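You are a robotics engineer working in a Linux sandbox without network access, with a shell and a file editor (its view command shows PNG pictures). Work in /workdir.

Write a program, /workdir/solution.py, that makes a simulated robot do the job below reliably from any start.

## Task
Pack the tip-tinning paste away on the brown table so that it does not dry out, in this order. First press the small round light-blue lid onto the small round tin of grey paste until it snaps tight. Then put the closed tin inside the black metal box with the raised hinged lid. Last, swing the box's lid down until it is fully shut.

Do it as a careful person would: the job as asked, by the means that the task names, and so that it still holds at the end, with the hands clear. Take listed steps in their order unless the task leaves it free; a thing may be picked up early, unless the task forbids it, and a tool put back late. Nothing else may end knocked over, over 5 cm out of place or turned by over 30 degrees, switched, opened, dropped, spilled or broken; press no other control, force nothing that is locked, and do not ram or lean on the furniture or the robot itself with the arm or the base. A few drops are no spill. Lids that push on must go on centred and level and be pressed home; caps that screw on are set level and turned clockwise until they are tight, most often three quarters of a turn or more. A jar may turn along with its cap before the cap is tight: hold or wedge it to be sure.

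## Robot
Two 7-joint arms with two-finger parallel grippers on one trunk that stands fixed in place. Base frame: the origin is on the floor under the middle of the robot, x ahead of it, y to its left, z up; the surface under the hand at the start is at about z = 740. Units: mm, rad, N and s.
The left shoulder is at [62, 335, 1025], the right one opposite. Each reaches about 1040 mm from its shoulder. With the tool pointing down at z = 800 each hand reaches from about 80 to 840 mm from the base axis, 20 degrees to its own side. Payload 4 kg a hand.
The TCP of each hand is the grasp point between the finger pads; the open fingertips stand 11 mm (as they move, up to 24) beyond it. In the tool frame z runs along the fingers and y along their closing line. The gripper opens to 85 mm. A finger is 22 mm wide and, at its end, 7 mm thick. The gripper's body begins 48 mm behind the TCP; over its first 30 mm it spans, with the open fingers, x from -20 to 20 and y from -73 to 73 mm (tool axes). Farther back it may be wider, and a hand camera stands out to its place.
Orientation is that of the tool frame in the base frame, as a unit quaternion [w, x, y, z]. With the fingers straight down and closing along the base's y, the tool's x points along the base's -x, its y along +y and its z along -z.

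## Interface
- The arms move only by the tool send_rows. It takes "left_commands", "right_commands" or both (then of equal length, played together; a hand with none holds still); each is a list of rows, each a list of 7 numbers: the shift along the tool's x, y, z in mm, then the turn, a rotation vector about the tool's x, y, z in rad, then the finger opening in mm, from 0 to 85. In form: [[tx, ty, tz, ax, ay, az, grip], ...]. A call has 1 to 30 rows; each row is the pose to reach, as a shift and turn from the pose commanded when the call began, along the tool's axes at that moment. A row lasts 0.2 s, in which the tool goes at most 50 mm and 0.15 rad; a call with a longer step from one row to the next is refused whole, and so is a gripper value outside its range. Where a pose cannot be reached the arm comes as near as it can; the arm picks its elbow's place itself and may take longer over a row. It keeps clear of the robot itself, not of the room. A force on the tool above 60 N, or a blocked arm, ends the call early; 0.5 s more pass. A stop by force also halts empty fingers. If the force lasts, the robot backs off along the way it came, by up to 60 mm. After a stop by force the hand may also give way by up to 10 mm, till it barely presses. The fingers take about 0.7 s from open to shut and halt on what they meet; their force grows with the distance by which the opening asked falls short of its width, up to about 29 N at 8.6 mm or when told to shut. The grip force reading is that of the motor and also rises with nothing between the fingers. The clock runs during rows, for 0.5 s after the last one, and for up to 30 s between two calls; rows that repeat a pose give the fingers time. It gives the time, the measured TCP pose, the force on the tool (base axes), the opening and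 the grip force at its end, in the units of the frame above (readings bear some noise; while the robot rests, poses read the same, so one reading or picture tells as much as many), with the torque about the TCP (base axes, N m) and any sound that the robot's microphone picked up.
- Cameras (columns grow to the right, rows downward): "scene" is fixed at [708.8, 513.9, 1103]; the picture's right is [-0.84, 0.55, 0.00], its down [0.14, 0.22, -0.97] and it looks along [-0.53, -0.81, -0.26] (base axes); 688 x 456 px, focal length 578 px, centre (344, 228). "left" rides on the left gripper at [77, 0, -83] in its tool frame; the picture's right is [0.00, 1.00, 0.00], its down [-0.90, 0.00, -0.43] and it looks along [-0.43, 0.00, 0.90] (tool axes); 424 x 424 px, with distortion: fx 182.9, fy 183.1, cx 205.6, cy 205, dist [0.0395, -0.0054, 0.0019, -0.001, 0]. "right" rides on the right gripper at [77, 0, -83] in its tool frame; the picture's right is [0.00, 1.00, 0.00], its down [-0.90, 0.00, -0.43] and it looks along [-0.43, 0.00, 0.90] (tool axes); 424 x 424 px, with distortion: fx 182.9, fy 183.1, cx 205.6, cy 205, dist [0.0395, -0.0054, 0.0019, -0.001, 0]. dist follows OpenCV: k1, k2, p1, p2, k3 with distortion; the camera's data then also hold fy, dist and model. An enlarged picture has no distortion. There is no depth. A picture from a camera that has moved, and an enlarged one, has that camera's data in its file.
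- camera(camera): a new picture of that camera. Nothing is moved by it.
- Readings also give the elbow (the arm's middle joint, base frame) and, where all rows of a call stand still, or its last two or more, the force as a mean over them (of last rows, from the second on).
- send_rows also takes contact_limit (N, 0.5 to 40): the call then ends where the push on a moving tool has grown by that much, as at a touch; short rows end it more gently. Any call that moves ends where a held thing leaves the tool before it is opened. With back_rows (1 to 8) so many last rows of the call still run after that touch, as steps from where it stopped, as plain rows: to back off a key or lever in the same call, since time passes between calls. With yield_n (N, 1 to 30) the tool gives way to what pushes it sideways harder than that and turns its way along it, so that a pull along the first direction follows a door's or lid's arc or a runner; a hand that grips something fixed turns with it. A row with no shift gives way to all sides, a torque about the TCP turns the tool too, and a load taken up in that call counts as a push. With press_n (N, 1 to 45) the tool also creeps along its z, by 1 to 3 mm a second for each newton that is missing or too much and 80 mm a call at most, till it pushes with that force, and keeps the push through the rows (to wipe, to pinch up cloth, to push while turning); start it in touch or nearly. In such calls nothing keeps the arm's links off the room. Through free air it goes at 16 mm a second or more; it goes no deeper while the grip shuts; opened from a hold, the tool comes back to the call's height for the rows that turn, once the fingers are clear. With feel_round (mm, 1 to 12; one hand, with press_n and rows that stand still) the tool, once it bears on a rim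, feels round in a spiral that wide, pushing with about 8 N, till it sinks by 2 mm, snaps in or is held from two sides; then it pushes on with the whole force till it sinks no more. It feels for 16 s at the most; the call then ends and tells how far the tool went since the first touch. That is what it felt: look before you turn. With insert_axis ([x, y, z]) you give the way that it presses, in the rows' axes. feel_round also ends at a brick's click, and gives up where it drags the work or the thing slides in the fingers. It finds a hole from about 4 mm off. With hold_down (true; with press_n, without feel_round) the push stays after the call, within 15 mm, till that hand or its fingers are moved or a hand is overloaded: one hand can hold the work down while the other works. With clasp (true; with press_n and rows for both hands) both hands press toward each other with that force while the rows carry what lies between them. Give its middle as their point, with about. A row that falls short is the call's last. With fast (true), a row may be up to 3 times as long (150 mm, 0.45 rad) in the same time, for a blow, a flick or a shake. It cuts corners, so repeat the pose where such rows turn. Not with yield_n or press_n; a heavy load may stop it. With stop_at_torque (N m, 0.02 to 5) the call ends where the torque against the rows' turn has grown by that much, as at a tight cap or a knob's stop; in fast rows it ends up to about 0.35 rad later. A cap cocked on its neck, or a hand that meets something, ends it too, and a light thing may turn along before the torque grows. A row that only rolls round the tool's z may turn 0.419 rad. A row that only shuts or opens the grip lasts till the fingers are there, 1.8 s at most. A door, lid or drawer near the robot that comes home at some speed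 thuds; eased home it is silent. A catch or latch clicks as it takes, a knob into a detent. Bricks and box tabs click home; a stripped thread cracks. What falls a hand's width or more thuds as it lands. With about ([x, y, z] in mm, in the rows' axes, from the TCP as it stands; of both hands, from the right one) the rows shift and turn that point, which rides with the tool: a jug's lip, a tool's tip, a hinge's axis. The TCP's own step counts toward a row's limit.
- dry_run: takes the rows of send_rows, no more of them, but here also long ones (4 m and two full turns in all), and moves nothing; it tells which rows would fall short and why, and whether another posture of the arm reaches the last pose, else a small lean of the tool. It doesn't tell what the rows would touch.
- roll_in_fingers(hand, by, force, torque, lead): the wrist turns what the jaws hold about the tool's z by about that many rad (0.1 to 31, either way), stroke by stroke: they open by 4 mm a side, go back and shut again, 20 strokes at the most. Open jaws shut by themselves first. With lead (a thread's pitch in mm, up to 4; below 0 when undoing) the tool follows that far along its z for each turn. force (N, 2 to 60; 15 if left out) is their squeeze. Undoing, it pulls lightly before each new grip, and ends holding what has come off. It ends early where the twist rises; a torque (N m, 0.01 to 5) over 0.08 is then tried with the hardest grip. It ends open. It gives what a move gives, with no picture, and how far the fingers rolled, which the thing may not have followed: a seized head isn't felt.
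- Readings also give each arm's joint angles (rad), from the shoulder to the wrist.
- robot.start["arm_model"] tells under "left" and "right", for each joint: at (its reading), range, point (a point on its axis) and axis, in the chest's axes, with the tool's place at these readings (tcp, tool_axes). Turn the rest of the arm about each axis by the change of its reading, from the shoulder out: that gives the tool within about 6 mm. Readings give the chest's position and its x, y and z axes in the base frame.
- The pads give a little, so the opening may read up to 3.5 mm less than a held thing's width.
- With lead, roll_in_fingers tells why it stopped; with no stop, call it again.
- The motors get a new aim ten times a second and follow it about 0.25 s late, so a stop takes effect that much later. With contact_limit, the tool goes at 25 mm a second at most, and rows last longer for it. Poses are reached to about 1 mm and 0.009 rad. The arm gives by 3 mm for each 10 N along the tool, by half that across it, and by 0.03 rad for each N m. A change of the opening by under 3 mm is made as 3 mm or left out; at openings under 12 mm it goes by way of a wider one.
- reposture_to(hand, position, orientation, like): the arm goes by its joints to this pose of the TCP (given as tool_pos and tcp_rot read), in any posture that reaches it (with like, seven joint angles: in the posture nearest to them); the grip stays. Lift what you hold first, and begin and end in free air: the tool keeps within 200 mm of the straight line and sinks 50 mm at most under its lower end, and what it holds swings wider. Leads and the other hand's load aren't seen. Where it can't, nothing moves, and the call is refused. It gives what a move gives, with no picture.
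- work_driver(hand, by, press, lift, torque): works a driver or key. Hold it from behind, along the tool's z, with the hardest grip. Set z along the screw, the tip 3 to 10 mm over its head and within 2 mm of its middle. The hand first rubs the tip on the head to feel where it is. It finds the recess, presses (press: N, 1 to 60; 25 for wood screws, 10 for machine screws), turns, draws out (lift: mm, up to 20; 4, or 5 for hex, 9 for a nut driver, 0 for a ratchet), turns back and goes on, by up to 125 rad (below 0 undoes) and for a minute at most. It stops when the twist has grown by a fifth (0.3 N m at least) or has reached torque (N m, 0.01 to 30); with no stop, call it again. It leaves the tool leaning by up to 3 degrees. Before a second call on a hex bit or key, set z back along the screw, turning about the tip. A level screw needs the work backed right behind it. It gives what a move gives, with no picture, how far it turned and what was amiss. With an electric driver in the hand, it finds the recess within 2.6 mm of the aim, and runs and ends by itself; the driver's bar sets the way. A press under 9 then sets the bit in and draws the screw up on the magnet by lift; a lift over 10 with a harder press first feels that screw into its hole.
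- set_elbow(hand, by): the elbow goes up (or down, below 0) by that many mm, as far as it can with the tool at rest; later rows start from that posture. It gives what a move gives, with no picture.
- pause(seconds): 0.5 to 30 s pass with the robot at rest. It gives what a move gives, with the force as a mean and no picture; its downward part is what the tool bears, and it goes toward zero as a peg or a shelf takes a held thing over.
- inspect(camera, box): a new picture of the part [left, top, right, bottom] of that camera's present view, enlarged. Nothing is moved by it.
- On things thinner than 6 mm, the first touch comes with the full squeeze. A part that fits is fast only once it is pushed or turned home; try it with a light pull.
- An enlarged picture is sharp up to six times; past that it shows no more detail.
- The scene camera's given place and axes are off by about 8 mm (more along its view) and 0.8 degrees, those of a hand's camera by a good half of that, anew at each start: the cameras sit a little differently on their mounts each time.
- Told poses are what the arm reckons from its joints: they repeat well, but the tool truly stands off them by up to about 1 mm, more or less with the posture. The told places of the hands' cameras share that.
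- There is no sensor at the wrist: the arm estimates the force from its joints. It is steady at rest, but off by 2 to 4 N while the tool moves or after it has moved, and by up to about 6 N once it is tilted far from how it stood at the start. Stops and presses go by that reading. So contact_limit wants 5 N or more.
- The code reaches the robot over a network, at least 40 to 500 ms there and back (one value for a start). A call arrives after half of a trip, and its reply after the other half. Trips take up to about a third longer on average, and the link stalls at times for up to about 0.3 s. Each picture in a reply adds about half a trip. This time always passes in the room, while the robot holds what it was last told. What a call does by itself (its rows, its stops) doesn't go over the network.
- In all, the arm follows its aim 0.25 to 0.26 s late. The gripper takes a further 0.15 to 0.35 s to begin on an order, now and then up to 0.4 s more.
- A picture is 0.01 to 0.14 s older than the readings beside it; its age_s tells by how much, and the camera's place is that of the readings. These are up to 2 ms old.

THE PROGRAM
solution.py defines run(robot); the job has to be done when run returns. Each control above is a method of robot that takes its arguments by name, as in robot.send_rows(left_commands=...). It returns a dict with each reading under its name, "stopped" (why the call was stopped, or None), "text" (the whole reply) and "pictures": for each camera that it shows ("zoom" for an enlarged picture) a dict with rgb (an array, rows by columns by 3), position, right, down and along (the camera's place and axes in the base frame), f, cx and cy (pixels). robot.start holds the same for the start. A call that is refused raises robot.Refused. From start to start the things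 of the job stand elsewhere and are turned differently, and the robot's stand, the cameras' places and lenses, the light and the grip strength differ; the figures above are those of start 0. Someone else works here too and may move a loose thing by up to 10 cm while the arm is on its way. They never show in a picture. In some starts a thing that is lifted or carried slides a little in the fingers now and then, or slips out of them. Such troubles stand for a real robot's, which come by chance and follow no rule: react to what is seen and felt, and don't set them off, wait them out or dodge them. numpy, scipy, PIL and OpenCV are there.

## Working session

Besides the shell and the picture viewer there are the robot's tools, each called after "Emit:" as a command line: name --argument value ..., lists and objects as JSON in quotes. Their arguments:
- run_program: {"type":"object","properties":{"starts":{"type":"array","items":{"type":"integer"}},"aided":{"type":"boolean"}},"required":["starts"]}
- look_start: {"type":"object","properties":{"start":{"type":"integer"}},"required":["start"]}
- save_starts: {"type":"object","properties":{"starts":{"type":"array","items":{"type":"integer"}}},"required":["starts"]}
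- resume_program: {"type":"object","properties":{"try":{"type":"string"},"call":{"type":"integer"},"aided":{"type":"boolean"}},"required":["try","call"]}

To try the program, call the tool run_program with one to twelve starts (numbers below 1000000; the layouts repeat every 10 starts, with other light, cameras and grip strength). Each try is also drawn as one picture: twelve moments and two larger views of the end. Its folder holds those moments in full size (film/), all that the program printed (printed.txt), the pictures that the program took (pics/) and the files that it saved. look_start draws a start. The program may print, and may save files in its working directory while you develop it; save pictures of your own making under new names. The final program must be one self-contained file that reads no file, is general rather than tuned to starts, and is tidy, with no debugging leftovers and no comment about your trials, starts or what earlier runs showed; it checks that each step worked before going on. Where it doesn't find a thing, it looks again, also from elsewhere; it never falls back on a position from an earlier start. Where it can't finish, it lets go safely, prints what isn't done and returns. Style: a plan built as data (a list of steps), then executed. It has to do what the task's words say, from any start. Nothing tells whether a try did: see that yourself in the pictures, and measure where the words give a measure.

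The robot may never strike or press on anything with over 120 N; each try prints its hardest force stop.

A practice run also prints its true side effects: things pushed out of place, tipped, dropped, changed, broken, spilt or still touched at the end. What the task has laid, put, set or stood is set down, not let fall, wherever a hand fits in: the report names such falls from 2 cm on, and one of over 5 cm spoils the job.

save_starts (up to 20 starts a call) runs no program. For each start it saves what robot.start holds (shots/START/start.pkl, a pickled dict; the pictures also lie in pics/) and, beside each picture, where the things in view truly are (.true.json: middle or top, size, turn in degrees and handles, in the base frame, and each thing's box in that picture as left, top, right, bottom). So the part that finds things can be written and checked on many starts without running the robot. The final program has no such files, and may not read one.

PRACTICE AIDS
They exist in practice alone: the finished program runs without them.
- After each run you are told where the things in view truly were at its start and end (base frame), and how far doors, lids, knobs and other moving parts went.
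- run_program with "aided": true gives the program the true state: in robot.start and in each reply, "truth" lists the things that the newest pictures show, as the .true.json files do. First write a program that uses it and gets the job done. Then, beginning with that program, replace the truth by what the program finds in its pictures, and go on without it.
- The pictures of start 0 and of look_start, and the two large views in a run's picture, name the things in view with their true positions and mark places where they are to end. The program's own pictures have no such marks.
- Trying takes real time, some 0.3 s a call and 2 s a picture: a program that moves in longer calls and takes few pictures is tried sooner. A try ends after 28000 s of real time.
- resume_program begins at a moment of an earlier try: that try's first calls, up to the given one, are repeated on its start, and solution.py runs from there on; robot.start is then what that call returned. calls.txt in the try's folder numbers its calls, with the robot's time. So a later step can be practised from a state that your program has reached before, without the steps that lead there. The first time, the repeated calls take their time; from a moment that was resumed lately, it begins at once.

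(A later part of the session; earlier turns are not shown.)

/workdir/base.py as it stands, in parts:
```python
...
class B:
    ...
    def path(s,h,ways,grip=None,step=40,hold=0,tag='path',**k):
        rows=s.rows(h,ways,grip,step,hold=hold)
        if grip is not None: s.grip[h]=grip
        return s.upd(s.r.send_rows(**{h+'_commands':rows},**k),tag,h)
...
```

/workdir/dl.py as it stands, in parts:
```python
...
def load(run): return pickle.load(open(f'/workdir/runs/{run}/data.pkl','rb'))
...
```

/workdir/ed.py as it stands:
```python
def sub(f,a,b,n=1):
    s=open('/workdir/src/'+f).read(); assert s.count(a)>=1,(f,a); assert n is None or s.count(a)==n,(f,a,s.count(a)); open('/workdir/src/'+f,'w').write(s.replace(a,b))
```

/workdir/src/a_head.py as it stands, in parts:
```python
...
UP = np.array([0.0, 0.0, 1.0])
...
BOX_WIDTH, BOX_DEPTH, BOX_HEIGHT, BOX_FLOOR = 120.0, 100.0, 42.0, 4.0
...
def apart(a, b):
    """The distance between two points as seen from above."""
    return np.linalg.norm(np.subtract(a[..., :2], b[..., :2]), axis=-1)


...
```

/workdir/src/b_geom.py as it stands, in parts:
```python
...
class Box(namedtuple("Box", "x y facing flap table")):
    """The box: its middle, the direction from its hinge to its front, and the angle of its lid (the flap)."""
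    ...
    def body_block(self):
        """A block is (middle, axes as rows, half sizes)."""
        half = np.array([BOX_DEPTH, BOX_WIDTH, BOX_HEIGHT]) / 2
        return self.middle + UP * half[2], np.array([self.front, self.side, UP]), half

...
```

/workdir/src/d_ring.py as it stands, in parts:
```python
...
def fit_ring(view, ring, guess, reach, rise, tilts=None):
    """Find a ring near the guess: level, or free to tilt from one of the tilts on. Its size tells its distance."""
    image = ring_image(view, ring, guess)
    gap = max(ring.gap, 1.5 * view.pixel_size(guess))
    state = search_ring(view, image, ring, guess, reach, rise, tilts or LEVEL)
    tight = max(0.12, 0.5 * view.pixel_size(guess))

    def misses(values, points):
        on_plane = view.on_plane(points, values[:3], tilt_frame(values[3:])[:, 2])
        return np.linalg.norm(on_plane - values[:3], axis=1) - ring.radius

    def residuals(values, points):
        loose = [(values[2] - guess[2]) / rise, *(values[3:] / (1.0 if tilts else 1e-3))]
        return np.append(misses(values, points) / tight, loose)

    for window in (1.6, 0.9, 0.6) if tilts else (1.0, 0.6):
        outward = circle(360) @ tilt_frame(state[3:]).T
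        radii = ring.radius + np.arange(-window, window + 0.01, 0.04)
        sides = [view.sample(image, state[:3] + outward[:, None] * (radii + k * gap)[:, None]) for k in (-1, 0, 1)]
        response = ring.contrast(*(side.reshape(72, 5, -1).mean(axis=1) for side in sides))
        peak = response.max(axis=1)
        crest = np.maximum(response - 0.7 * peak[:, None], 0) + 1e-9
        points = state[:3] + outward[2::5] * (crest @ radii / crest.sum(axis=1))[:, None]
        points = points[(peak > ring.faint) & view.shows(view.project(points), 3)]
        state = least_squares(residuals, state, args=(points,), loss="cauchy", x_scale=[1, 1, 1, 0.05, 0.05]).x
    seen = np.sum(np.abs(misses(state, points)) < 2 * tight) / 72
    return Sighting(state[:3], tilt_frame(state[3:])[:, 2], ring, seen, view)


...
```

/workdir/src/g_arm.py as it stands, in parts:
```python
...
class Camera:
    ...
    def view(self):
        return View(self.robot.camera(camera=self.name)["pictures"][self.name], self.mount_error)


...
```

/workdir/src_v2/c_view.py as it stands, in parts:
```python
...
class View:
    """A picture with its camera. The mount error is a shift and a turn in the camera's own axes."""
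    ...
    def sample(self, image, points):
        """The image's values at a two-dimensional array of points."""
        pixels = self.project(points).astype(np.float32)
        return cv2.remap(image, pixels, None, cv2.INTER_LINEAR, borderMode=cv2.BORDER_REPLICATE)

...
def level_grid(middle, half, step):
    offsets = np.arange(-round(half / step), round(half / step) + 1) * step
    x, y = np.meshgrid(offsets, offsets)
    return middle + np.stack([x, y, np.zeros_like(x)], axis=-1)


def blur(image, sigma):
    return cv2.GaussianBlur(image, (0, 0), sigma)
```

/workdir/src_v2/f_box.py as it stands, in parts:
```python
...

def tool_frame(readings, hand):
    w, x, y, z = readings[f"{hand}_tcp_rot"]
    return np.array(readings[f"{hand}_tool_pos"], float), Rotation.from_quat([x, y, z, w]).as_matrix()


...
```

View /workdir/v/a.png

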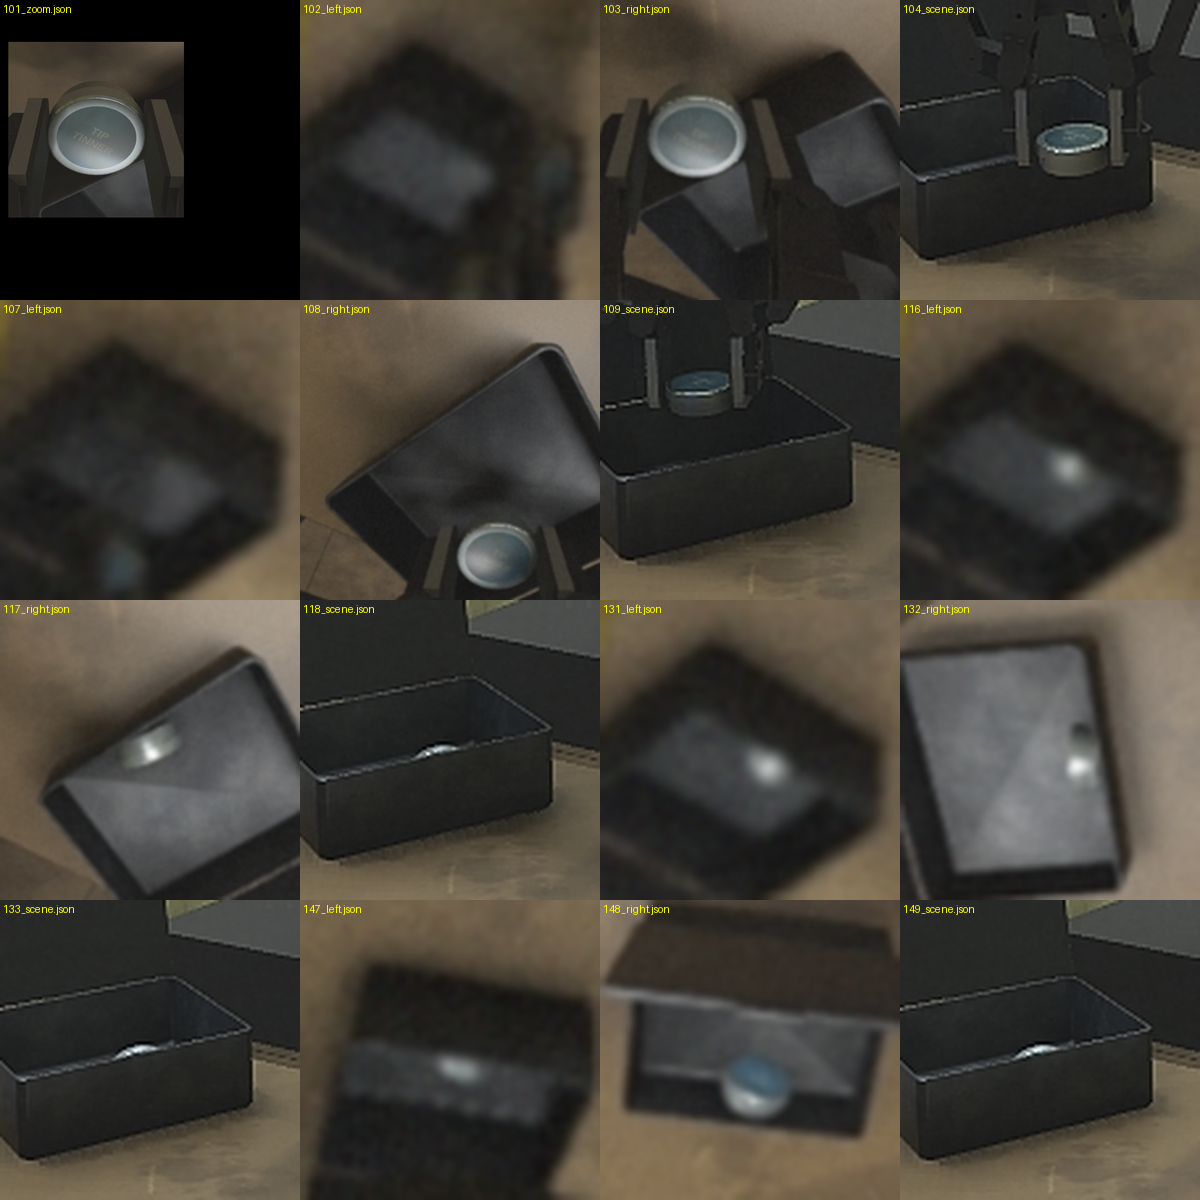

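```bash
cd /workdir && python3 - <<'E'
from ed import sub
sub('d_ring.py','''    seen = np.sum(np.abs(misses(state, points)) < 2 * tight) / 72
''','''    seen = np.sum(np.abs(misses(state, points)) < 2 * tight) / 72 if abs(state[2] - guess[2]) < 2 * rise else 0.0
''')
sub('f_box.py','''def tool_frame(''','''def glint_inside(view, box):
    """How much the brightest small patch within the box stands out; the empty box is plain."""
    grid = level_grid(np.zeros(3), 54, 1.0)[:, 10:-10] @ box.body_block()[1]
    patch = blur(view.sample(view.colours, box.middle + UP * BOX_HEIGHT + grid).mean(axis=-1), 1.0)
    return cv2.morphologyEx(patch, cv2.MORPH_TOPHAT, np.ones((13, 13))).max()


def tool_frame(''')
E
cat > t2.py <<'E'
from zdev import *
import os
def pics(run):
    for f in sorted(glob.glob(f'/workdir/runs/{run}/pics/*t.json')):
        p=json.load(open(f))
        yield os.path.basename(f),p,f
B={0:(481,-155,-158),1:(460,-21,138),2:(373,-258,47.5),3:(513,25,98),4:(512,-300,132),5:(393,-284,64),6:(379,-241,145),7:(517,-276,87),8:(637,62,42),9:(420,-299,150)}
for d in sorted(glob.glob('/workdir/runs/01[23]_*')):
    run=d.split('/')[-1]; x,y,a=B[int(run[-1])]; b=Box(x,y,np.radians(a),1.75,740.); o=[]
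    for n,p,f in pics(run):
        pos=np.array(p['position'])
        if apart(pos,b.middle)<130 and 990<pos[2]<1040:
            p['rgb']=np.array(Image.open(f[:-4]+'png').convert('RGB')); o.append(f'{n[:4]}:{glint_inside(View(p),b):.2f}')
    print(run,*o[:12])
E
python3 t2.py
```

```text
012_start30 138_:0.37 142_:0.36
012_start31 075_:0.44 083_:0.39 116_:0.27 120_:0.26 125_:0.72
012_start32 114_:1.04 118_:1.04 123_:1.31
012_start33 021_:0.41 069_:0.87 077_:0.58 110_:1.05 114_:1.03 119_:0.70
012_start34 126_:0.86 130_:0.85 135_:0.89
012_start35 098_:0.67 102_:0.78 107_:0.52
012_start36 134_:1.23 138_:1.18
012_start37 115_:0.30 119_:0.30 124_:0.35
012_start39 071_:0.73 114_:0.76 118_:0.81
012_start40 114_:0.31 118_:0.31
012_start41 098_:0.38 105_:0.41 143_:0.32 147_:0.33 152_:0.53
012_start43 020_:0.19 065_:0.43 073_:0.79 106_:0.42 110_:0.42 115_:0.69
013_start100 092_:1.17 188_:0.51 192_:0.47
013_start101 020_:0.54 070_:0.75 085_:0.73 163_:0.77 202_:1.17 206_:1.18 211_:1.04
013_start102 198_:0.81 202_:0.84 207_:0.91
013_start103 020_:1.11 072_:0.81 079_:0.98 113_:0.67 117_:0.70 121_:0.60
013_start104 217_:0.36 221_:0.34 226_:0.39
013_start105 117_:0.90 776_:1.12 780_:1.15
013_start106 115_:0.21 119_:0.23
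013_start107 174_:1.09 178_:1.15 183_:1.11 192_:1.15 196_:1.30 210_:1.26 214_:1.39 237_:0.84 245_:0.78 249_:0.87 266_:1.24 280_:1.39
013_start109 154_:0.49 158_:0.47
```

```bash
cd /workdir && wc -l src/*.py && cat src/a_head.py src/b_geom.py src/c_view.py
```

```text
   95 src/a_head.py
  171 src/b_geom.py
   54 src/c_view.py
  124 src/d_ring.py
  147 src/dev_collect.py
   21 src/e_spots.py
  152 src/f_box.py
  169 src/g_arm.py
  397 src/h_job.py
  214 src/i_steps.py
   42 src/z_log.py
 1586 total
"""Close the tin of tip-tinning paste, put it into the black box and shut the box.

Units are mm, rad and N, in the robot's base frame. The tool points down, so a tool pose is
(x, y, z, yaw), where yaw is the direction of the tool's x axis (the camera's side).
"""
from collections import namedtuple
from itertools import product
from types import SimpleNamespace

import cv2
import numpy as np
from numpy.lib.stride_tricks import sliding_window_view
from scipy import ndimage
from scipy.optimize import least_squares
from scipy.sparse import coo_matrix
from scipy.sparse.csgraph import dijkstra
from scipy.spatial.transform import Rotation

UP = np.array([0.0, 0.0, 1.0])
HANDS = ("left", "right")
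TABLE_GUESS = 740.0
NEAR_EDGE = 320.0           # nothing is moved nearer to the robot than this, lest it leave the table

# The things.
LID_RADIUS, LID_HEIGHT, TIN_HEIGHT, CLOSED_HEIGHT = 17.5, 6.0, 9.8, 12.7
BOX_WIDTH, BOX_DEPTH, BOX_HEIGHT, BOX_FLOOR = 120.0, 100.0, 42.0, 4.0
FLAP_WIDTH, FLAP_LENGTH, FLAP_THICKNESS = 124.0, 103.0, 2.7

# The robot.
SHOULDER = {"left": np.array([62.0, 335.0, 1025.0]), "right": np.array([62.0, -335.0, 1025.0])}
REACH = (230.0, 700.0)
WRIST_RANGE = np.radians(160.0)

# How far a camera may sit off its reckoned place: shifts and turns in its own axes.
HAND_DOUBT = np.array([5, 5, 9, 0.006, 0.006, 0.006])
SCENE_DOUBT = np.array([8, 8, 16, 0.014, 0.014, 0.014])
CHECKED_HAND_DOUBT = np.array([1, 1, 1.5, 0.003, 0.003, 0.003])
CHECKED_SCENE_DOUBT = np.array([3, 3, 5, 0.004, 0.004, 0.004])

# The moves. Heights are those of the TCP above the table; the hand clears the raised flap at HOVER.
HOVER, CLOSE_UP, GRIP_HEIGHT = 192.0, 65.0, 25.3
CARRY_LIFT, WALL_LIFT = 22.0, BOX_HEIGHT + 6.0
WIDE_OPEN, AROUND, RELEASE, GRIP, SHUT = 85.0, 50.0, 46.0, 20.0, 0.0
PEEK = 38.0                 # how far short of the tin the held lid stops, for the camera to see both
LEAN, DRAW = 0.55, 60.0     # how the hand leans, and how far it goes, to draw a thing out from beside the flap
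TIGHT, TIGHTEST = 4.0, -3.0  # gaps to the box; the spheres that stand for the hand are a little too large
PARKING = {"left": (330.0, 300.0, 1100.0, 1.9), "right": (330.0, -420.0, 1100.0, -1.9)}
LOOKOUTS = [("left", (430.0, 120.0, 1080.0, -2.6)), ("right", (430.0, -160.0, 1080.0, 2.6)),
            ("left", (540.0, 200.0, 1020.0, 1.4)), ("right", (540.0, -200.0, 1020.0, -1.4))]
HANDOVER = np.array([440.0, 0.0, TABLE_GUESS])


class Trouble(Exception):
    """Something did not go as planned; the step may be tried again."""


def wrap(angle):
    return (angle + np.pi) % (2 * np.pi) - np.pi


def heading(yaw):
    return np.array([np.cos(yaw), np.sin(yaw), 0.0])


def pose_at(place, z, yaw):
    return np.array([place[0], place[1], z, yaw])


def apart(a, b):
    """The distance between two points as seen from above."""
    return np.linalg.norm(np.subtract(a[..., :2], b[..., :2]), axis=-1)


def tilt_of(normal):
    return np.arccos(min(abs(normal[2]), 1.0))


def circle(count):
    angles = np.arange(count) * 2 * np.pi / count
    return np.column_stack([np.cos(angles), np.sin(angles), np.zeros(count)])


def leaning(lean):
    """The turn about the fingers' closing line that tilts the tool's top toward the camera's side."""
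    return Rotation.from_rotvec([0.0, -lean, 0.0]).as_matrix()


def tool_axes(yaw, lean=0.0):
    c, s = np.cos(yaw), np.sin(yaw)
    return np.array([[c, s, 0.0], [s, -c, 0.0], [0.0, 0.0, -1.0]]) @ leaning(lean)


def fingertip(opening):
    """How far the fingertips stand beyond the TCP."""
    return float(np.interp(opening, [0, 20, 35, 42, 48, 60, 85], [24.1, 24.1, 23.2, 22.4, 21.4, 18.8, 11.0]))


# ---------------------------------------------------------------- the box and the room for the hand

class Box(namedtuple("Box", "x y facing flap table")):
    """The box: its middle, the direction from its hinge to its front, and the angle of its lid (the flap)."""

    @property
    def middle(self):
        return np.array([self.x, self.y, self.table])

    @property
    def front(self):
        return heading(self.facing)

    @property
    def side(self):
        return heading(self.facing + np.pi / 2)

    @property
    def hinge(self):
        return self.middle - self.front * BOX_DEPTH / 2 + UP * BOX_HEIGHT

    def body_block(self):
        """A block is (middle, axes as rows, half sizes)."""
        half = np.array([BOX_DEPTH, BOX_WIDTH, BOX_HEIGHT]) / 2
        return self.middle + UP * half[2], np.array([self.front, self.side, UP]), half

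    def flap_block(self, extra=0.0):
        along = self.front * np.cos(self.flap) + UP * np.sin(self.flap)
        outward = UP * np.cos(self.flap) - self.front * np.sin(self.flap)
        half = np.array([FLAP_LENGTH + extra, FLAP_WIDTH, FLAP_THICKNESS]) / 2
        return self.hinge + along * (half[0] - 1) + outward * half[2], np.array([along, self.side, outward]), half

    def obstacles(self):
        middle, axes, half = self.body_block()
        blocks = [self.flap_block(extra=6.0)]
        for axis in (0, 1):
            wall = half.copy()
            wall[axis] = 1.0
            blocks += [(middle + sign * (half[axis] - 1) * axes[axis], axes, wall) for sign in (-1, 1)]
        return blocks

    def contains(self, point):
        offset = point - self.middle
        return abs(offset @ self.front) < BOX_DEPTH / 2 and abs(offset @ self.side) < BOX_WIDTH / 2


def box_shift(old, new):
    """How far the farthest part of the box has moved, roughly."""
    return apart(old.middle, new.middle) + 60 * abs(wrap(new.facing - old.facing)) + 20 * abs(new.flap - old.flap)


def hand_spheres(opening, holding=False, lean=0.0):
    """The hand as spheres (x, y, z, radius) in the frame of the upright tool."""
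    tip, gap = fingertip(opening), opening / 2
    spheres = [(0, 0, -65, 30), (0, 0, -110, 42), (0, 0, -150, 48), (82, 0, -103, 24), (55, 0, -115, 12)]
    for s in (-1, 1):
        spheres += [(x, s * (gap + 4), tip - 5, 5.5) for x in (-6, 6)]
        spheres += [(x, s * (gap + 7), tip - up, 8) for x in (-4, 4) for up in (16, 26, 36)]
        spheres += [(x, s * (gap + out), tip - 47, 10) for x in (-10, 10) for out in (10, 21)]
        low, high = np.array([0, s * (gap + 12), tip - 50]), np.array([0, s * (49 + 0.11 * opening), -68])
        spheres += [(*(low + (high - low) * k), 19) for k in (0.3, 0.65, 1)]
        spheres += [(0, s * 30, -80, 24), (-40, s * 8, -98, 20), (-40, s * 8, -115, 20), (62, s * 25, -151, 26)]
    spheres = np.array(spheres, float)
    spheres[:, :3] = spheres[:, :3] @ leaning(lean).T
    return np.vstack([spheres, [(x, y, tip - 2, 4) for x, y, _ in 14 * circle(8)]]) if holding else spheres


def distance_to(blocks, points):
    nearest = np.full(points.shape[:-1], np.inf)
    for middle, axes, half in blocks:
        outside = np.maximum(np.abs((points - middle) @ axes.T) - half, 0)
        nearest = np.minimum(nearest, np.linalg.norm(outside, axis=-1))
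    return nearest


def placed(poses, points):
    """Points of the tool frame in the base frame, for each of many poses."""
    poses = np.asarray(poses, float)[..., None, :]
    c, s = np.cos(poses[..., 3]), np.sin(poses[..., 3])
    x, y, z = points[:, 0], points[:, 1], points[:, 2]
    return np.stack([poses[..., 0] + c * x + s * y, poses[..., 1] + s * x - c * y, poses[..., 2] - z], axis=-1)


def clearance(poses, spheres, blocks):
    return (distance_to(blocks, placed(poses, spheres)) - spheres[:, 3]).min(axis=-1)


def wrist_angle(hand, poses):
    """The yaw counted from the direction in which the arm stretches."""
    offset = poses[..., :2] - SHOULDER[hand][:2]
    return poses[..., 3] - np.arctan2(offset[..., 1], offset[..., 0])


def strain(hand, places):
    """How awkward a place is for an arm; above 1 it is out of reach."""
    offset = np.asarray(places, float)[..., :2] - SHOULDER[hand][:2]
    distance = np.linalg.norm(offset, axis=-1)
    across = np.arctan2(-offset[..., 1] * np.sign(SHOULDER[hand][1]), offset[..., 0])
    return np.maximum.reduce([distance / REACH[1], REACH[0] / distance, across / np.radians(72)])


def in_reach(places):
    """Whether one arm or the other reaches the places, or nearly."""
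    return np.minimum(*(strain(hand, places) for hand in HANDS)) < 1.05


def in_range(hand, poses):
    return (strain(hand, poses) <= 1) & (np.abs(wrist_angle(hand, poses)) <= WRIST_RANGE)


def room_for(hand, options, spheres, blocks):
    """For each option, a set of poses, the least gap between the hand and the blocks."""
    return np.where(in_range(hand, options), clearance(options, spheres, blocks), -np.inf).min(axis=1)


def span(start, end, step, turn_step):
    """Evenly spaced poses after the start, up to the end."""
    change = np.asarray(end, float) - start
    count = int(np.ceil(max(np.linalg.norm(change[:3]) / step, abs(change[3]) / turn_step, 1)))
    return start + change * (np.arange(1, count + 1) / count)[:, None]


def along(start, waypoints, step):
    """Evenly spaced poses after the start, through all waypoints."""
    return np.concatenate([span(a, b, step, 0.13) for a, b in zip([start, *waypoints], waypoints)])


def low_route(hand, start, end, spheres, blocks, near_edge):
    """Waypoints from one pose to another of the same height that go round the obstacles, or None."""
    margin = min(18.0, clearance(np.array([start, end]), spheres, blocks).min() - 1)

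    def free(poses):
        return in_range(hand, poses) & (clearance(poses, spheres, blocks) >= margin)

    def straight(a, b):
        return free(span(a, b, 5, 0.05)[:-1]).all()

    if straight(start, end):
        return [end]
    axes = np.arange(250, 760, 20.0), np.arange(-560, 570, 20.0), np.radians(np.arange(-240, 241, 15.0))
    x, y, yaw = np.meshgrid(*axes, indexing="ij")
    nodes = np.stack([x, y, np.full(x.shape, end[2]), yaw], axis=-1).reshape(-1, 4)
    usable = in_range(hand, nodes)
    usable[usable] = clearance(nodes[usable], spheres, blocks) >= max(margin, 12)
    index = np.arange(len(nodes)).reshape(x.shape)
    pairs = [(index[:-1], index[1:]), (index[:, :-1], index[:, 1:]), (index[..., :-1], index[..., 1:]),
             (index[:-1, :-1], index[1:, 1:]), (index[:-1, 1:], index[1:, :-1])]
    links = np.concatenate([np.column_stack([a.ravel(), b.ravel()]) for a, b in pairs])
    links = links[usable[links].all(axis=1)]
    scale = np.array([1, 1, 0, 40.0])
    for k, pose in enumerate((start, end)):
        nearest = np.argsort(np.where(usable, np.linalg.norm((nodes - pose) * scale, axis=1), np.inf))[:40]
        reached = [(len(nodes) + k, n) for n in nearest if straight(pose, nodes[n])]
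        links = np.vstack([links, np.array(reached, int).reshape(-1, 2)])
    nodes = np.vstack([nodes, start, end])
    a, b = nodes[links[:, 0]], nodes[links[:, 1]]
    cost = np.linalg.norm((a - b) * scale, axis=1) * (1 + np.maximum(near_edge - a[:, 0], 0) / 25) + 1e-3
    graph = coo_matrix((cost, links.T), shape=(len(nodes),) * 2)
    length, before = dijkstra(graph, directed=False, indices=len(nodes) - 1, return_predecessors=True)
    chain = [len(nodes) - 2]
    if not np.isfinite(length[chain[0]]):
        return None
    while before[chain[-1]] >= 0:
        chain.append(before[chain[-1]])
    route, at = [], 0
    while at < len(chain) - 1:
        at = next((k for k in range(len(chain) - 1, at + 1, -1) if straight(nodes[chain[at]], nodes[chain[k]])), at + 1)
        route.append(nodes[chain[at]])
    return route


# ---------------------------------------------------------------- pictures

class View:
    """A picture with its camera. The mount error is a shift and a turn in the camera's own axes."""

    def __init__(self, picture, mount_error=np.zeros(6)):
        self.picture = picture
        self.colours = np.log(np.asarray(picture["rgb"], np.float32) + 8)
        self.told_position = np.array(picture["position"], float)
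        self.told_axes = np.array([picture["right"], picture["down"], picture["along"]], float)
        self.position = self.told_position + mount_error[:3] @ self.told_axes
        self.axes = Rotation.from_rotvec(mount_error[3:]).as_matrix().T @ self.told_axes
        self.size = np.array(self.colours.shape[1::-1])

    def project(self, points):
        """Pixels of points; those that the lens doesn't reach land far outside the picture."""
        picture = self.picture
        local = (points - self.position) @ self.axes.T
        depth = np.maximum(local[..., 2], 1e-3)
        x, y = np.clip(local[..., 0] / depth, -1.8, 1.8), np.clip(local[..., 1] / depth, -1.8, 1.8)
        k1, k2, p1, p2, k3 = picture.get("dist", np.zeros(5))
        r2 = x * x + y * y
        radial = 1 + r2 * (k1 + r2 * (k2 + r2 * k3))
        u = x * radial + 2 * p1 * x * y + p2 * (r2 + 2 * x * x)
        v = y * radial + p1 * (r2 + 2 * y * y) + 2 * p2 * x * y
        return np.stack([picture["cx"] + picture["f"] * u, picture["cy"] + picture.get("fy", picture["f"]) * v], -1)

    def shows(self, pixels, border=0):
        return ((pixels >= border) & (pixels <= self.size - 1 - border)).all(axis=-1)

    def sample(self, image, points):
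        """The image's values at a two-dimensional array of points."""
        pixels = self.project(points).astype(np.float32)
        return cv2.remap(image, pixels, None, cv2.INTER_LINEAR, borderMode=cv2.BORDER_REPLICATE)

    def on_plane(self, points, origin, normal=UP):
        """Where the camera's rays through these points meet a plane."""
        rays = points - self.position
        return self.position + rays * ((origin - self.position) @ normal / (rays @ normal))[..., None]

    def pixel_size(self, point):
        return (point - self.position) @ self.axes[2] / self.picture["f"]


def level_grid(middle, half, step):
    offsets = np.arange(-round(half / step), round(half / step) + 1) * step
    x, y = np.meshgrid(offsets, offsets)
    return middle + np.stack([x, y, np.zeros_like(x)], axis=-1)


def blur(image, sigma):
    return cv2.GaussianBlur(image, (0, 0), sigma)
```

```bash
cd /workdir && cat src/d_ring.py src/e_spots.py src/f_box.py
```

```text
# ---------------------------------------------------------------- round things

# A ring on top of a thing: its radius, the mix of log colours that shows it best, the distance at
# which it is compared with both sides, how it stands out, and by how much at the least.
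Ring = namedtuple("Ring", "radius mix gap contrast faint")
LABEL_EDGE = Ring(13.5, (1.0, 0.0, -0.5), 0.5, lambda inner, on, outer: outer - inner, 0.05)
GLARE_EDGE = Ring(16.6, (0.0, 0.0, 1.0), 0.7, lambda inner, on, outer: inner - outer, 0.25)
TIN_RIM = Ring(15.1, (0.0, 0.3, 0.7), 0.9, lambda inner, on, outer: on - np.maximum(inner, outer), 0.04)

# Tilts, as turns about x and y, from which the search for a ring starts.
LEVEL = [(0.0, 0.0)]
TILTS = [(0.16 * a, 0.16 * b) for a, b in product(range(-3, 4), repeat=2) if a * a + b * b <= 10]

# The middle of a thing's top, its upward normal, the ring that was fitted and the share of it that was seen.
Sighting = namedtuple("Sighting", "top normal ring seen view")


def ring_image(view, ring, near):
    return blur(view.colours @ np.float32(ring.mix), max(0.5, 0.18 / view.pixel_size(near)))


def tilt_frame(tilt):
    return Rotation.from_rotvec([*tilt, 0]).as_matrix()


def flatter_twins(tilts, to_camera):
    """A ring looks the same at two tilts, mirrored in the line of sight; keep those nearer to level."""
    sight = to_camera / np.linalg.norm(to_camera)
    normals = [tilt_frame(tilt)[:, 2] for tilt in tilts]
    return [tilt for tilt, normal in zip(tilts, normals) if normal[2] >= normal @ sight * sight[2] - 1e-9]


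def search_ring(view, image, ring, guess, reach, rise, tilts):
    """The middle and tilt of the best ring within reach of the guess, and up to rise above or below it."""
    step, coarse = 0.25, 2 if len(tilts) == 1 else 3
    count = coarse * int(reach / step / coarse)
    spread = min(rise / (view.position[2] - guess[2]) + 0.01, 0.14)
    patch = view.sample(image, level_grid(guess, reach + 2 * ring.radius, step))
    shifted = sliding_window_view(patch, (2 * count + 1,) * 2)[..., ::coarse, ::coarse]
    gaps = np.array([-1, 0, 1]) * max(ring.gap * coarse / 2, 1.5 * view.pixel_size(guess))
    radii = ring.radius * (1 + np.linspace(-spread, spread, 3 + int(2 * spread * ring.radius / (0.18 * coarse))))
    best = (-np.inf,)
    for tilt, radius in product(flatter_twins(tilts, view.position - guess), radii):
        points = guess + (radius + gaps)[:, None, None] * circle(40) @ tilt_frame(tilt).T
        cells = np.clip(np.round((view.on_plane(points, guess) - guess) / step) + len(shifted) // 2, 0, len(shifted) - 1)
        sides = shifted[cells[..., 1].astype(int), cells[..., 0].astype(int)]
        votes = np.tanh(ring.contrast(*sides) / (3 * ring.faint)).sum(axis=0)
        best = max(best, (votes.max(), radius, *np.unravel_index(votes.argmax(), votes.shape), *tilt))
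    _, radius, row, column, *tilt = best
    found = guess + np.array([coarse * column - count, coarse * row - count, 0]) * step
    return np.append(view.position + (found - view.position) * ring.radius / radius, tilt)


def fit_ring(view, ring, guess, reach, rise, tilts=None):
    """Find a ring near the guess: level, or free to tilt from one of the tilts on. Its size tells its distance."""
    image = ring_image(view, ring, guess)
    gap = max(ring.gap, 1.5 * view.pixel_size(guess))
    state = search_ring(view, image, ring, guess, reach, rise, tilts or LEVEL)
    tight = max(0.12, 0.5 * view.pixel_size(guess))

    def misses(values, points):
        on_plane = view.on_plane(points, values[:3], tilt_frame(values[3:])[:, 2])
        return np.linalg.norm(on_plane - values[:3], axis=1) - ring.radius

    def residuals(values, points):
        loose = [(values[2] - guess[2]) / rise, *(values[3:] / (1.0 if tilts else 1e-3))]
        return np.append(misses(values, points) / tight, loose)

    for window in (1.6, 0.9, 0.6) if tilts else (1.0, 0.6):
        outward = circle(360) @ tilt_frame(state[3:]).T
        radii = ring.radius + np.arange(-window, window + 0.01, 0.04)
        sides = [view.sample(image, state[:3] + outward[:, None] * (radii + k * gap)[:, None]) for k in (-1, 0, 1)]
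        response = ring.contrast(*(side.reshape(72, 5, -1).mean(axis=1) for side in sides))
        peak = response.max(axis=1)
        crest = np.maximum(response - 0.7 * peak[:, None], 0) + 1e-9
        points = state[:3] + outward[2::5] * (crest @ radii / crest.sum(axis=1))[:, None]
        points = points[(peak > ring.faint) & view.shows(view.project(points), 3)]
        state = least_squares(residuals, state, args=(points,), loss="cauchy", x_scale=[1, 1, 1, 0.05, 0.05]).x
    seen = np.sum(np.abs(misses(state, points)) < 2 * tight) / 72 if abs(state[2] - guess[2]) < 2 * rise else 0.0
    return Sighting(state[:3], tilt_frame(state[3:])[:, 2], ring, seen, view)


def top_colour(sighting):
    """The log colour within the ring."""
    points = sighting.top + np.linspace(2, 12, 11)[:, None, None] * circle(36)
    return np.median(sighting.view.sample(sighting.view.colours, points), axis=(0, 1))


def sight_tin(view, guess, reach, rise):
    rim = fit_ring(view, TIN_RIM, guess, reach, rise)
    return rim if rim.seen >= 0.68 else None


def sight_lid(view, guess, reach, rise):
    """The lid by its label, level or tilted; where glare whitens the label, by its outline."""
    level = fit_ring(view, LABEL_EDGE, guess, reach, rise)
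    if level.seen >= 0.85:
        return level
    edge = fit_ring(view, GLARE_EDGE, guess, reach, rise)
    label_within = level.seen >= 0.45 and np.linalg.norm(level.top - edge.top) < 4
    if edge.seen >= 0.85 and (label_within or top_colour(edge).min() > np.log(190)):
        return edge
    tilted = fit_ring(view, LABEL_EDGE, guess, reach, rise, TILTS)
    return tilted if tilted.seen >= 0.78 else None


SIGHT = {"lid": sight_lid, "tin": sight_tin}


def identify(view, guess):
    """Whether the spot is the open tin or the lid, as (name, sighting); else (None, None)."""
    tin = sight_tin(view, guess, 12, 28)
    if tin:
        red, _, blue = top_colour(tin)
        if blue - red < 0.35 and red < np.log(215):
            return "tin", tin
    lid = sight_lid(view, guess, 12, 28)
    if lid:
        red, _, blue = top_colour(lid)
        if 2 * blue - red > np.log(190):
            return "lid", lid
    return None, None


def round_spots(view, table):
    """Places in reach where a small round patch is bluer than its calm surroundings, as (score, place)."""
    step = 2.0
    grid = level_grid(np.array([480.0, 0.0, table + 8]), 560, step)[:, 120:-120]
    blueness = view.sample(view.colours, grid) @ np.float32([-1.0, 0.0, 1.0])
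    offsets = level_grid(np.zeros(3), 30, step)
    radius = np.linalg.norm(offsets, axis=-1)
    sector = np.round(np.arctan2(offsets[..., 1], offsets[..., 0]) / (np.pi / 4)) % 8

    def means(mask):
        return cv2.filter2D(blueness, -1, np.float32(mask / mask.sum()))

    inside = np.sort([means((radius < 13) & (sector // 2 == k)) for k in range(4)], axis=0)
    around = np.sort([means((radius > 21) & (radius < 29) & (sector == k)) for k in range(8)], axis=0)
    clutter = around[6] - around[0] + 0.5 * (inside[3] - inside[0])
    score = (inside[:2].mean(axis=0) - around[5]) / (0.08 + clutter)
    score *= view.shows(view.project(grid), 1) & in_reach(grid)
    peaks = (score == ndimage.maximum_filter(score, 15)) & (score > 0.2)
    return list(zip(score[peaks], grid[peaks]))


# ---------------------------------------------------------------- the box in pictures

# A fitted box, how well the pictures bear it out, how far its place may be off, and each camera's slip.
BoxFit = namedtuple("BoxFit", "box merit doubt slips")


class BoxView:
    """A view prepared for the box: how unlike black metal each pixel is, or NaN where the robot is in the way."""

    def __init__(self, view, robot_spheres, doubt):
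        self.view, self.doubt = view, doubt
        red, _, blue = np.moveaxis(blur(view.colours, 0.7), -1, 0)
        hidden = np.pad(np.zeros(np.subtract(red.shape, 4), np.uint8), 2, constant_values=1)
        for *middle, radius in robot_spheres:
            ray = middle - view.position
            if ray @ view.axes[2] > max(radius, 0.3 * np.linalg.norm(ray)):
                rim = middle + circle(16)[:, :2] @ np.linalg.svd(ray[None])[2][1:] * (1.1 * radius + 6)
                cv2.fillConvexPoly(hidden, np.int32(view.project(rim)), 1)
        warmth = np.where(hidden, np.nan, red - blue)
        of_table = view.sample(warmth, level_grid(np.array([480.0, 0.0, TABLE_GUESS]), 300, 10))
        warmth -= np.nanpercentile(np.append(of_table, 0.4), 60)
        coloured = np.clip(np.maximum(1.25 + warmth / 0.3, (-0.75 - warmth) / 0.2), 0, 1)
        bright = np.clip((np.maximum(red, blue) - np.log(36)) / np.log(4), 0, 1)
        self.image = np.float32(coloured + bright) / 2

    def read(self, points):
        return self.view.sample(self.image, points)


def edge_pattern(count):
    """Points along the edges of a cube and of a square, each with the axis along which its edge runs."""
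    shares = (2 * np.arange(count) + 1) / count - 1
    cube = [(np.roll([share, a, b], k), k) for k in range(3) for a in (-1, 1) for b in (-1, 1) for share in shares]
    square = [((*np.roll([share, a], k), 0), k) for k in range(2) for a in (-1, 1) for share in shares]
    return [tuple(map(np.array, zip(*shape))) for shape in (cube, square)]


FEW_EDGE_POINTS, MANY_EDGE_POINTS = edge_pattern(2), edge_pattern(8)


def box_edges(box, pattern):
    """Points along the edges of the box and its flap, and the edges' directions."""
    parts = [(middle + (points * half) @ axes, axes[runs])
             for (middle, axes, half), (points, runs) in zip((box.body_block(), box.flap_block()), pattern)]
    return [np.concatenate(column) for column in zip(*parts)]


def outline(box, eyes, pattern, gap):
    """Edge points, the outward direction at each as seen from the eyes, and which of them are on the outline."""
    points, directions = box_edges(box, pattern)
    eyes = eyes[..., None, :]
    across = np.cross(points - eyes, directions)
    across /= np.linalg.norm(across, axis=-1, keepdims=True) + 1e-6

    def covered(targets):
        hit = False
        for middle, axes, half in (box.body_block(), box.flap_block()):
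            origin, rays = (eyes - middle) @ axes.T, (targets - eyes) @ axes.T + 1e-6
            meet, spread = -origin / rays, half / np.abs(rays)
            hit = hit | ((meet - spread).max(axis=-1) < (meet + spread).min(axis=-1))
        return hit

    outward = covered(points - gap * across).astype(int) - covered(points + gap * across)
    return points, across * outward[..., None], outward != 0


def search_box(views, places, facings, flaps, table):
    """For each facing and flap angle the box at its best place, best first."""
    found = []
    for shape in (Box(0.0, 0.0, facing, flap, table) for facing in facings for flap in flaps):
        score = np.zeros(len(places))
        for seen in views:
            points, outward, on_outline = outline(shape, seen.view.position - places, FEW_EDGE_POINTS, 13.0)
            points = points + places[:, None]
            contrast = seen.read(points + 13 * outward) - seen.read(points - 13 * outward)
            usable = on_outline & np.isfinite(contrast)
            score += np.where(usable, contrast - 0.15, 0).sum(axis=1) / np.maximum(on_outline.sum(axis=1), 1)
        x, y, _ = places[score.argmax()]
        found.append((-score.max(), shape._replace(x=x, y=y)))
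    return [box for _, box in sorted(found)]


def match_outline(seen, box, points, window):
    """For the box's edge points in a view: the edges found near them, and what the picture says of each."""
    _, outward, on_outline = outline(box, seen.view.position, MANY_EDGE_POINTS, 2.0)
    tolerance = max(1.2, seen.view.pixel_size(box.middle))
    offsets = np.linspace(-window, window, 41)
    lines, side = points[:, None] + outward[:, None] * offsets[:, None], 1.5 * tolerance * outward[:, None]
    inside = seen.read(lines - side)
    contrast = (seen.read(lines + side) - inside) * (1 - 0.4 * (offsets / window) ** 2)
    visible = on_outline & np.isfinite(contrast).all(axis=1)
    contrast = np.nan_to_num(contrast)
    found = visible & (contrast.max(axis=1) > 0.1)
    return SimpleNamespace(targets=lines[np.arange(len(lines)), contrast.argmax(axis=1)][found], found=found,
                           outward=outward[found] / tolerance, visible=visible.sum(), length=max(on_outline.sum(), 1),
                           not_dark=np.sum(visible & (inside.min(axis=1) > 0.65)))


def fit_box(views, guess):
    """Draw a guess onto the edges in the pictures; each camera may sit a little off its reckoned place."""
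    state = prior = np.append(guess[:4], np.zeros(6 * len(views)))
    loose = np.concatenate([[60, 60, 0.5, 0.3], *(seen.doubt for seen in views)])

    def edge_points(values):
        points = box_edges(Box(*values[:4], guess.table), MANY_EDGE_POINTS)[0]
        return [points + slip[:3] @ seen.view.axes + np.cross(slip[3:] @ seen.view.axes, points - seen.view.position)
                for seen, slip in zip(views, values[4:].reshape(-1, 6))]

    def misses(values, matches):
        return [np.sum((points[match.found] - match.targets) * match.outward, axis=1)
                for points, match in zip(edge_points(values), matches)]

    def residuals(values, matches, softness):
        miss = np.concatenate(misses(values, matches)) / softness
        return np.append(0.5 * np.sign(miss) * np.sqrt(np.log1p(miss ** 2)), (values - prior) / loose)

    for window in (22, 14, 8, 5):
        box = Box(*state[:4], guess.table)
        matches = [match_outline(seen, box, points, window) for seen, points in zip(views, edge_points(state))]
        solved = least_squares(residuals, state, args=(matches, max(1, window / 8)), x_scale=loose, max_nfev=10)
        state = solved.x
    merit = sum((0.8 * np.sum(np.abs(miss) < 1.5) - 0.3 * match.visible - match.not_dark) / match.length
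                for miss, match in zip(misses(state, matches), matches))
    spread = np.linalg.inv(solved.jac.T @ solved.jac)
    return BoxFit(Box(*state[:4], guess.table), merit, np.sqrt(spread[0, 0] + spread[1, 1]), state[4:].reshape(-1, 6))


def glint_inside(view, box):
    """How much the brightest small patch within the box stands out; the empty box is plain."""
    grid = level_grid(np.zeros(3), 54, 1.0)[:, 10:-10] @ box.body_block()[1]
    patch = blur(view.sample(view.colours, box.middle + UP * BOX_HEIGHT + grid).mean(axis=-1), 1.0)
    return cv2.morphologyEx(patch, cv2.MORPH_TOPHAT, np.ones((13, 13))).max()


def tool_frame(readings, hand):
    w, x, y, z = readings[f"{hand}_tcp_rot"]
    return np.array(readings[f"{hand}_tool_pos"], float), Rotation.from_quat([x, y, z, w]).as_matrix()


def robot_spheres(readings):
    """Both arms as spheres (x, y, z, radius) in the base frame."""
    spheres = []
    for hand in HANDS:
        position, axes = tool_frame(readings, hand)
        opening = readings[f"{hand}_gripper_width"]
        own = hand_spheres(opening, holding=abs(opening - 2 * LID_RADIUS) < 4)
        spheres += list(np.column_stack([position + own[:, :3] @ axes.T, own[:, 3]]))
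        joints = [position - 200 * axes[:, 2], position - 300 * axes[:, 2], readings[f"{hand}_elbow"], SHOULDER[hand]]
        spheres += [(*point, 62) for a, b in zip(joints, joints[1:]) for point in np.linspace(a, b, 8)]
    return spheres
```

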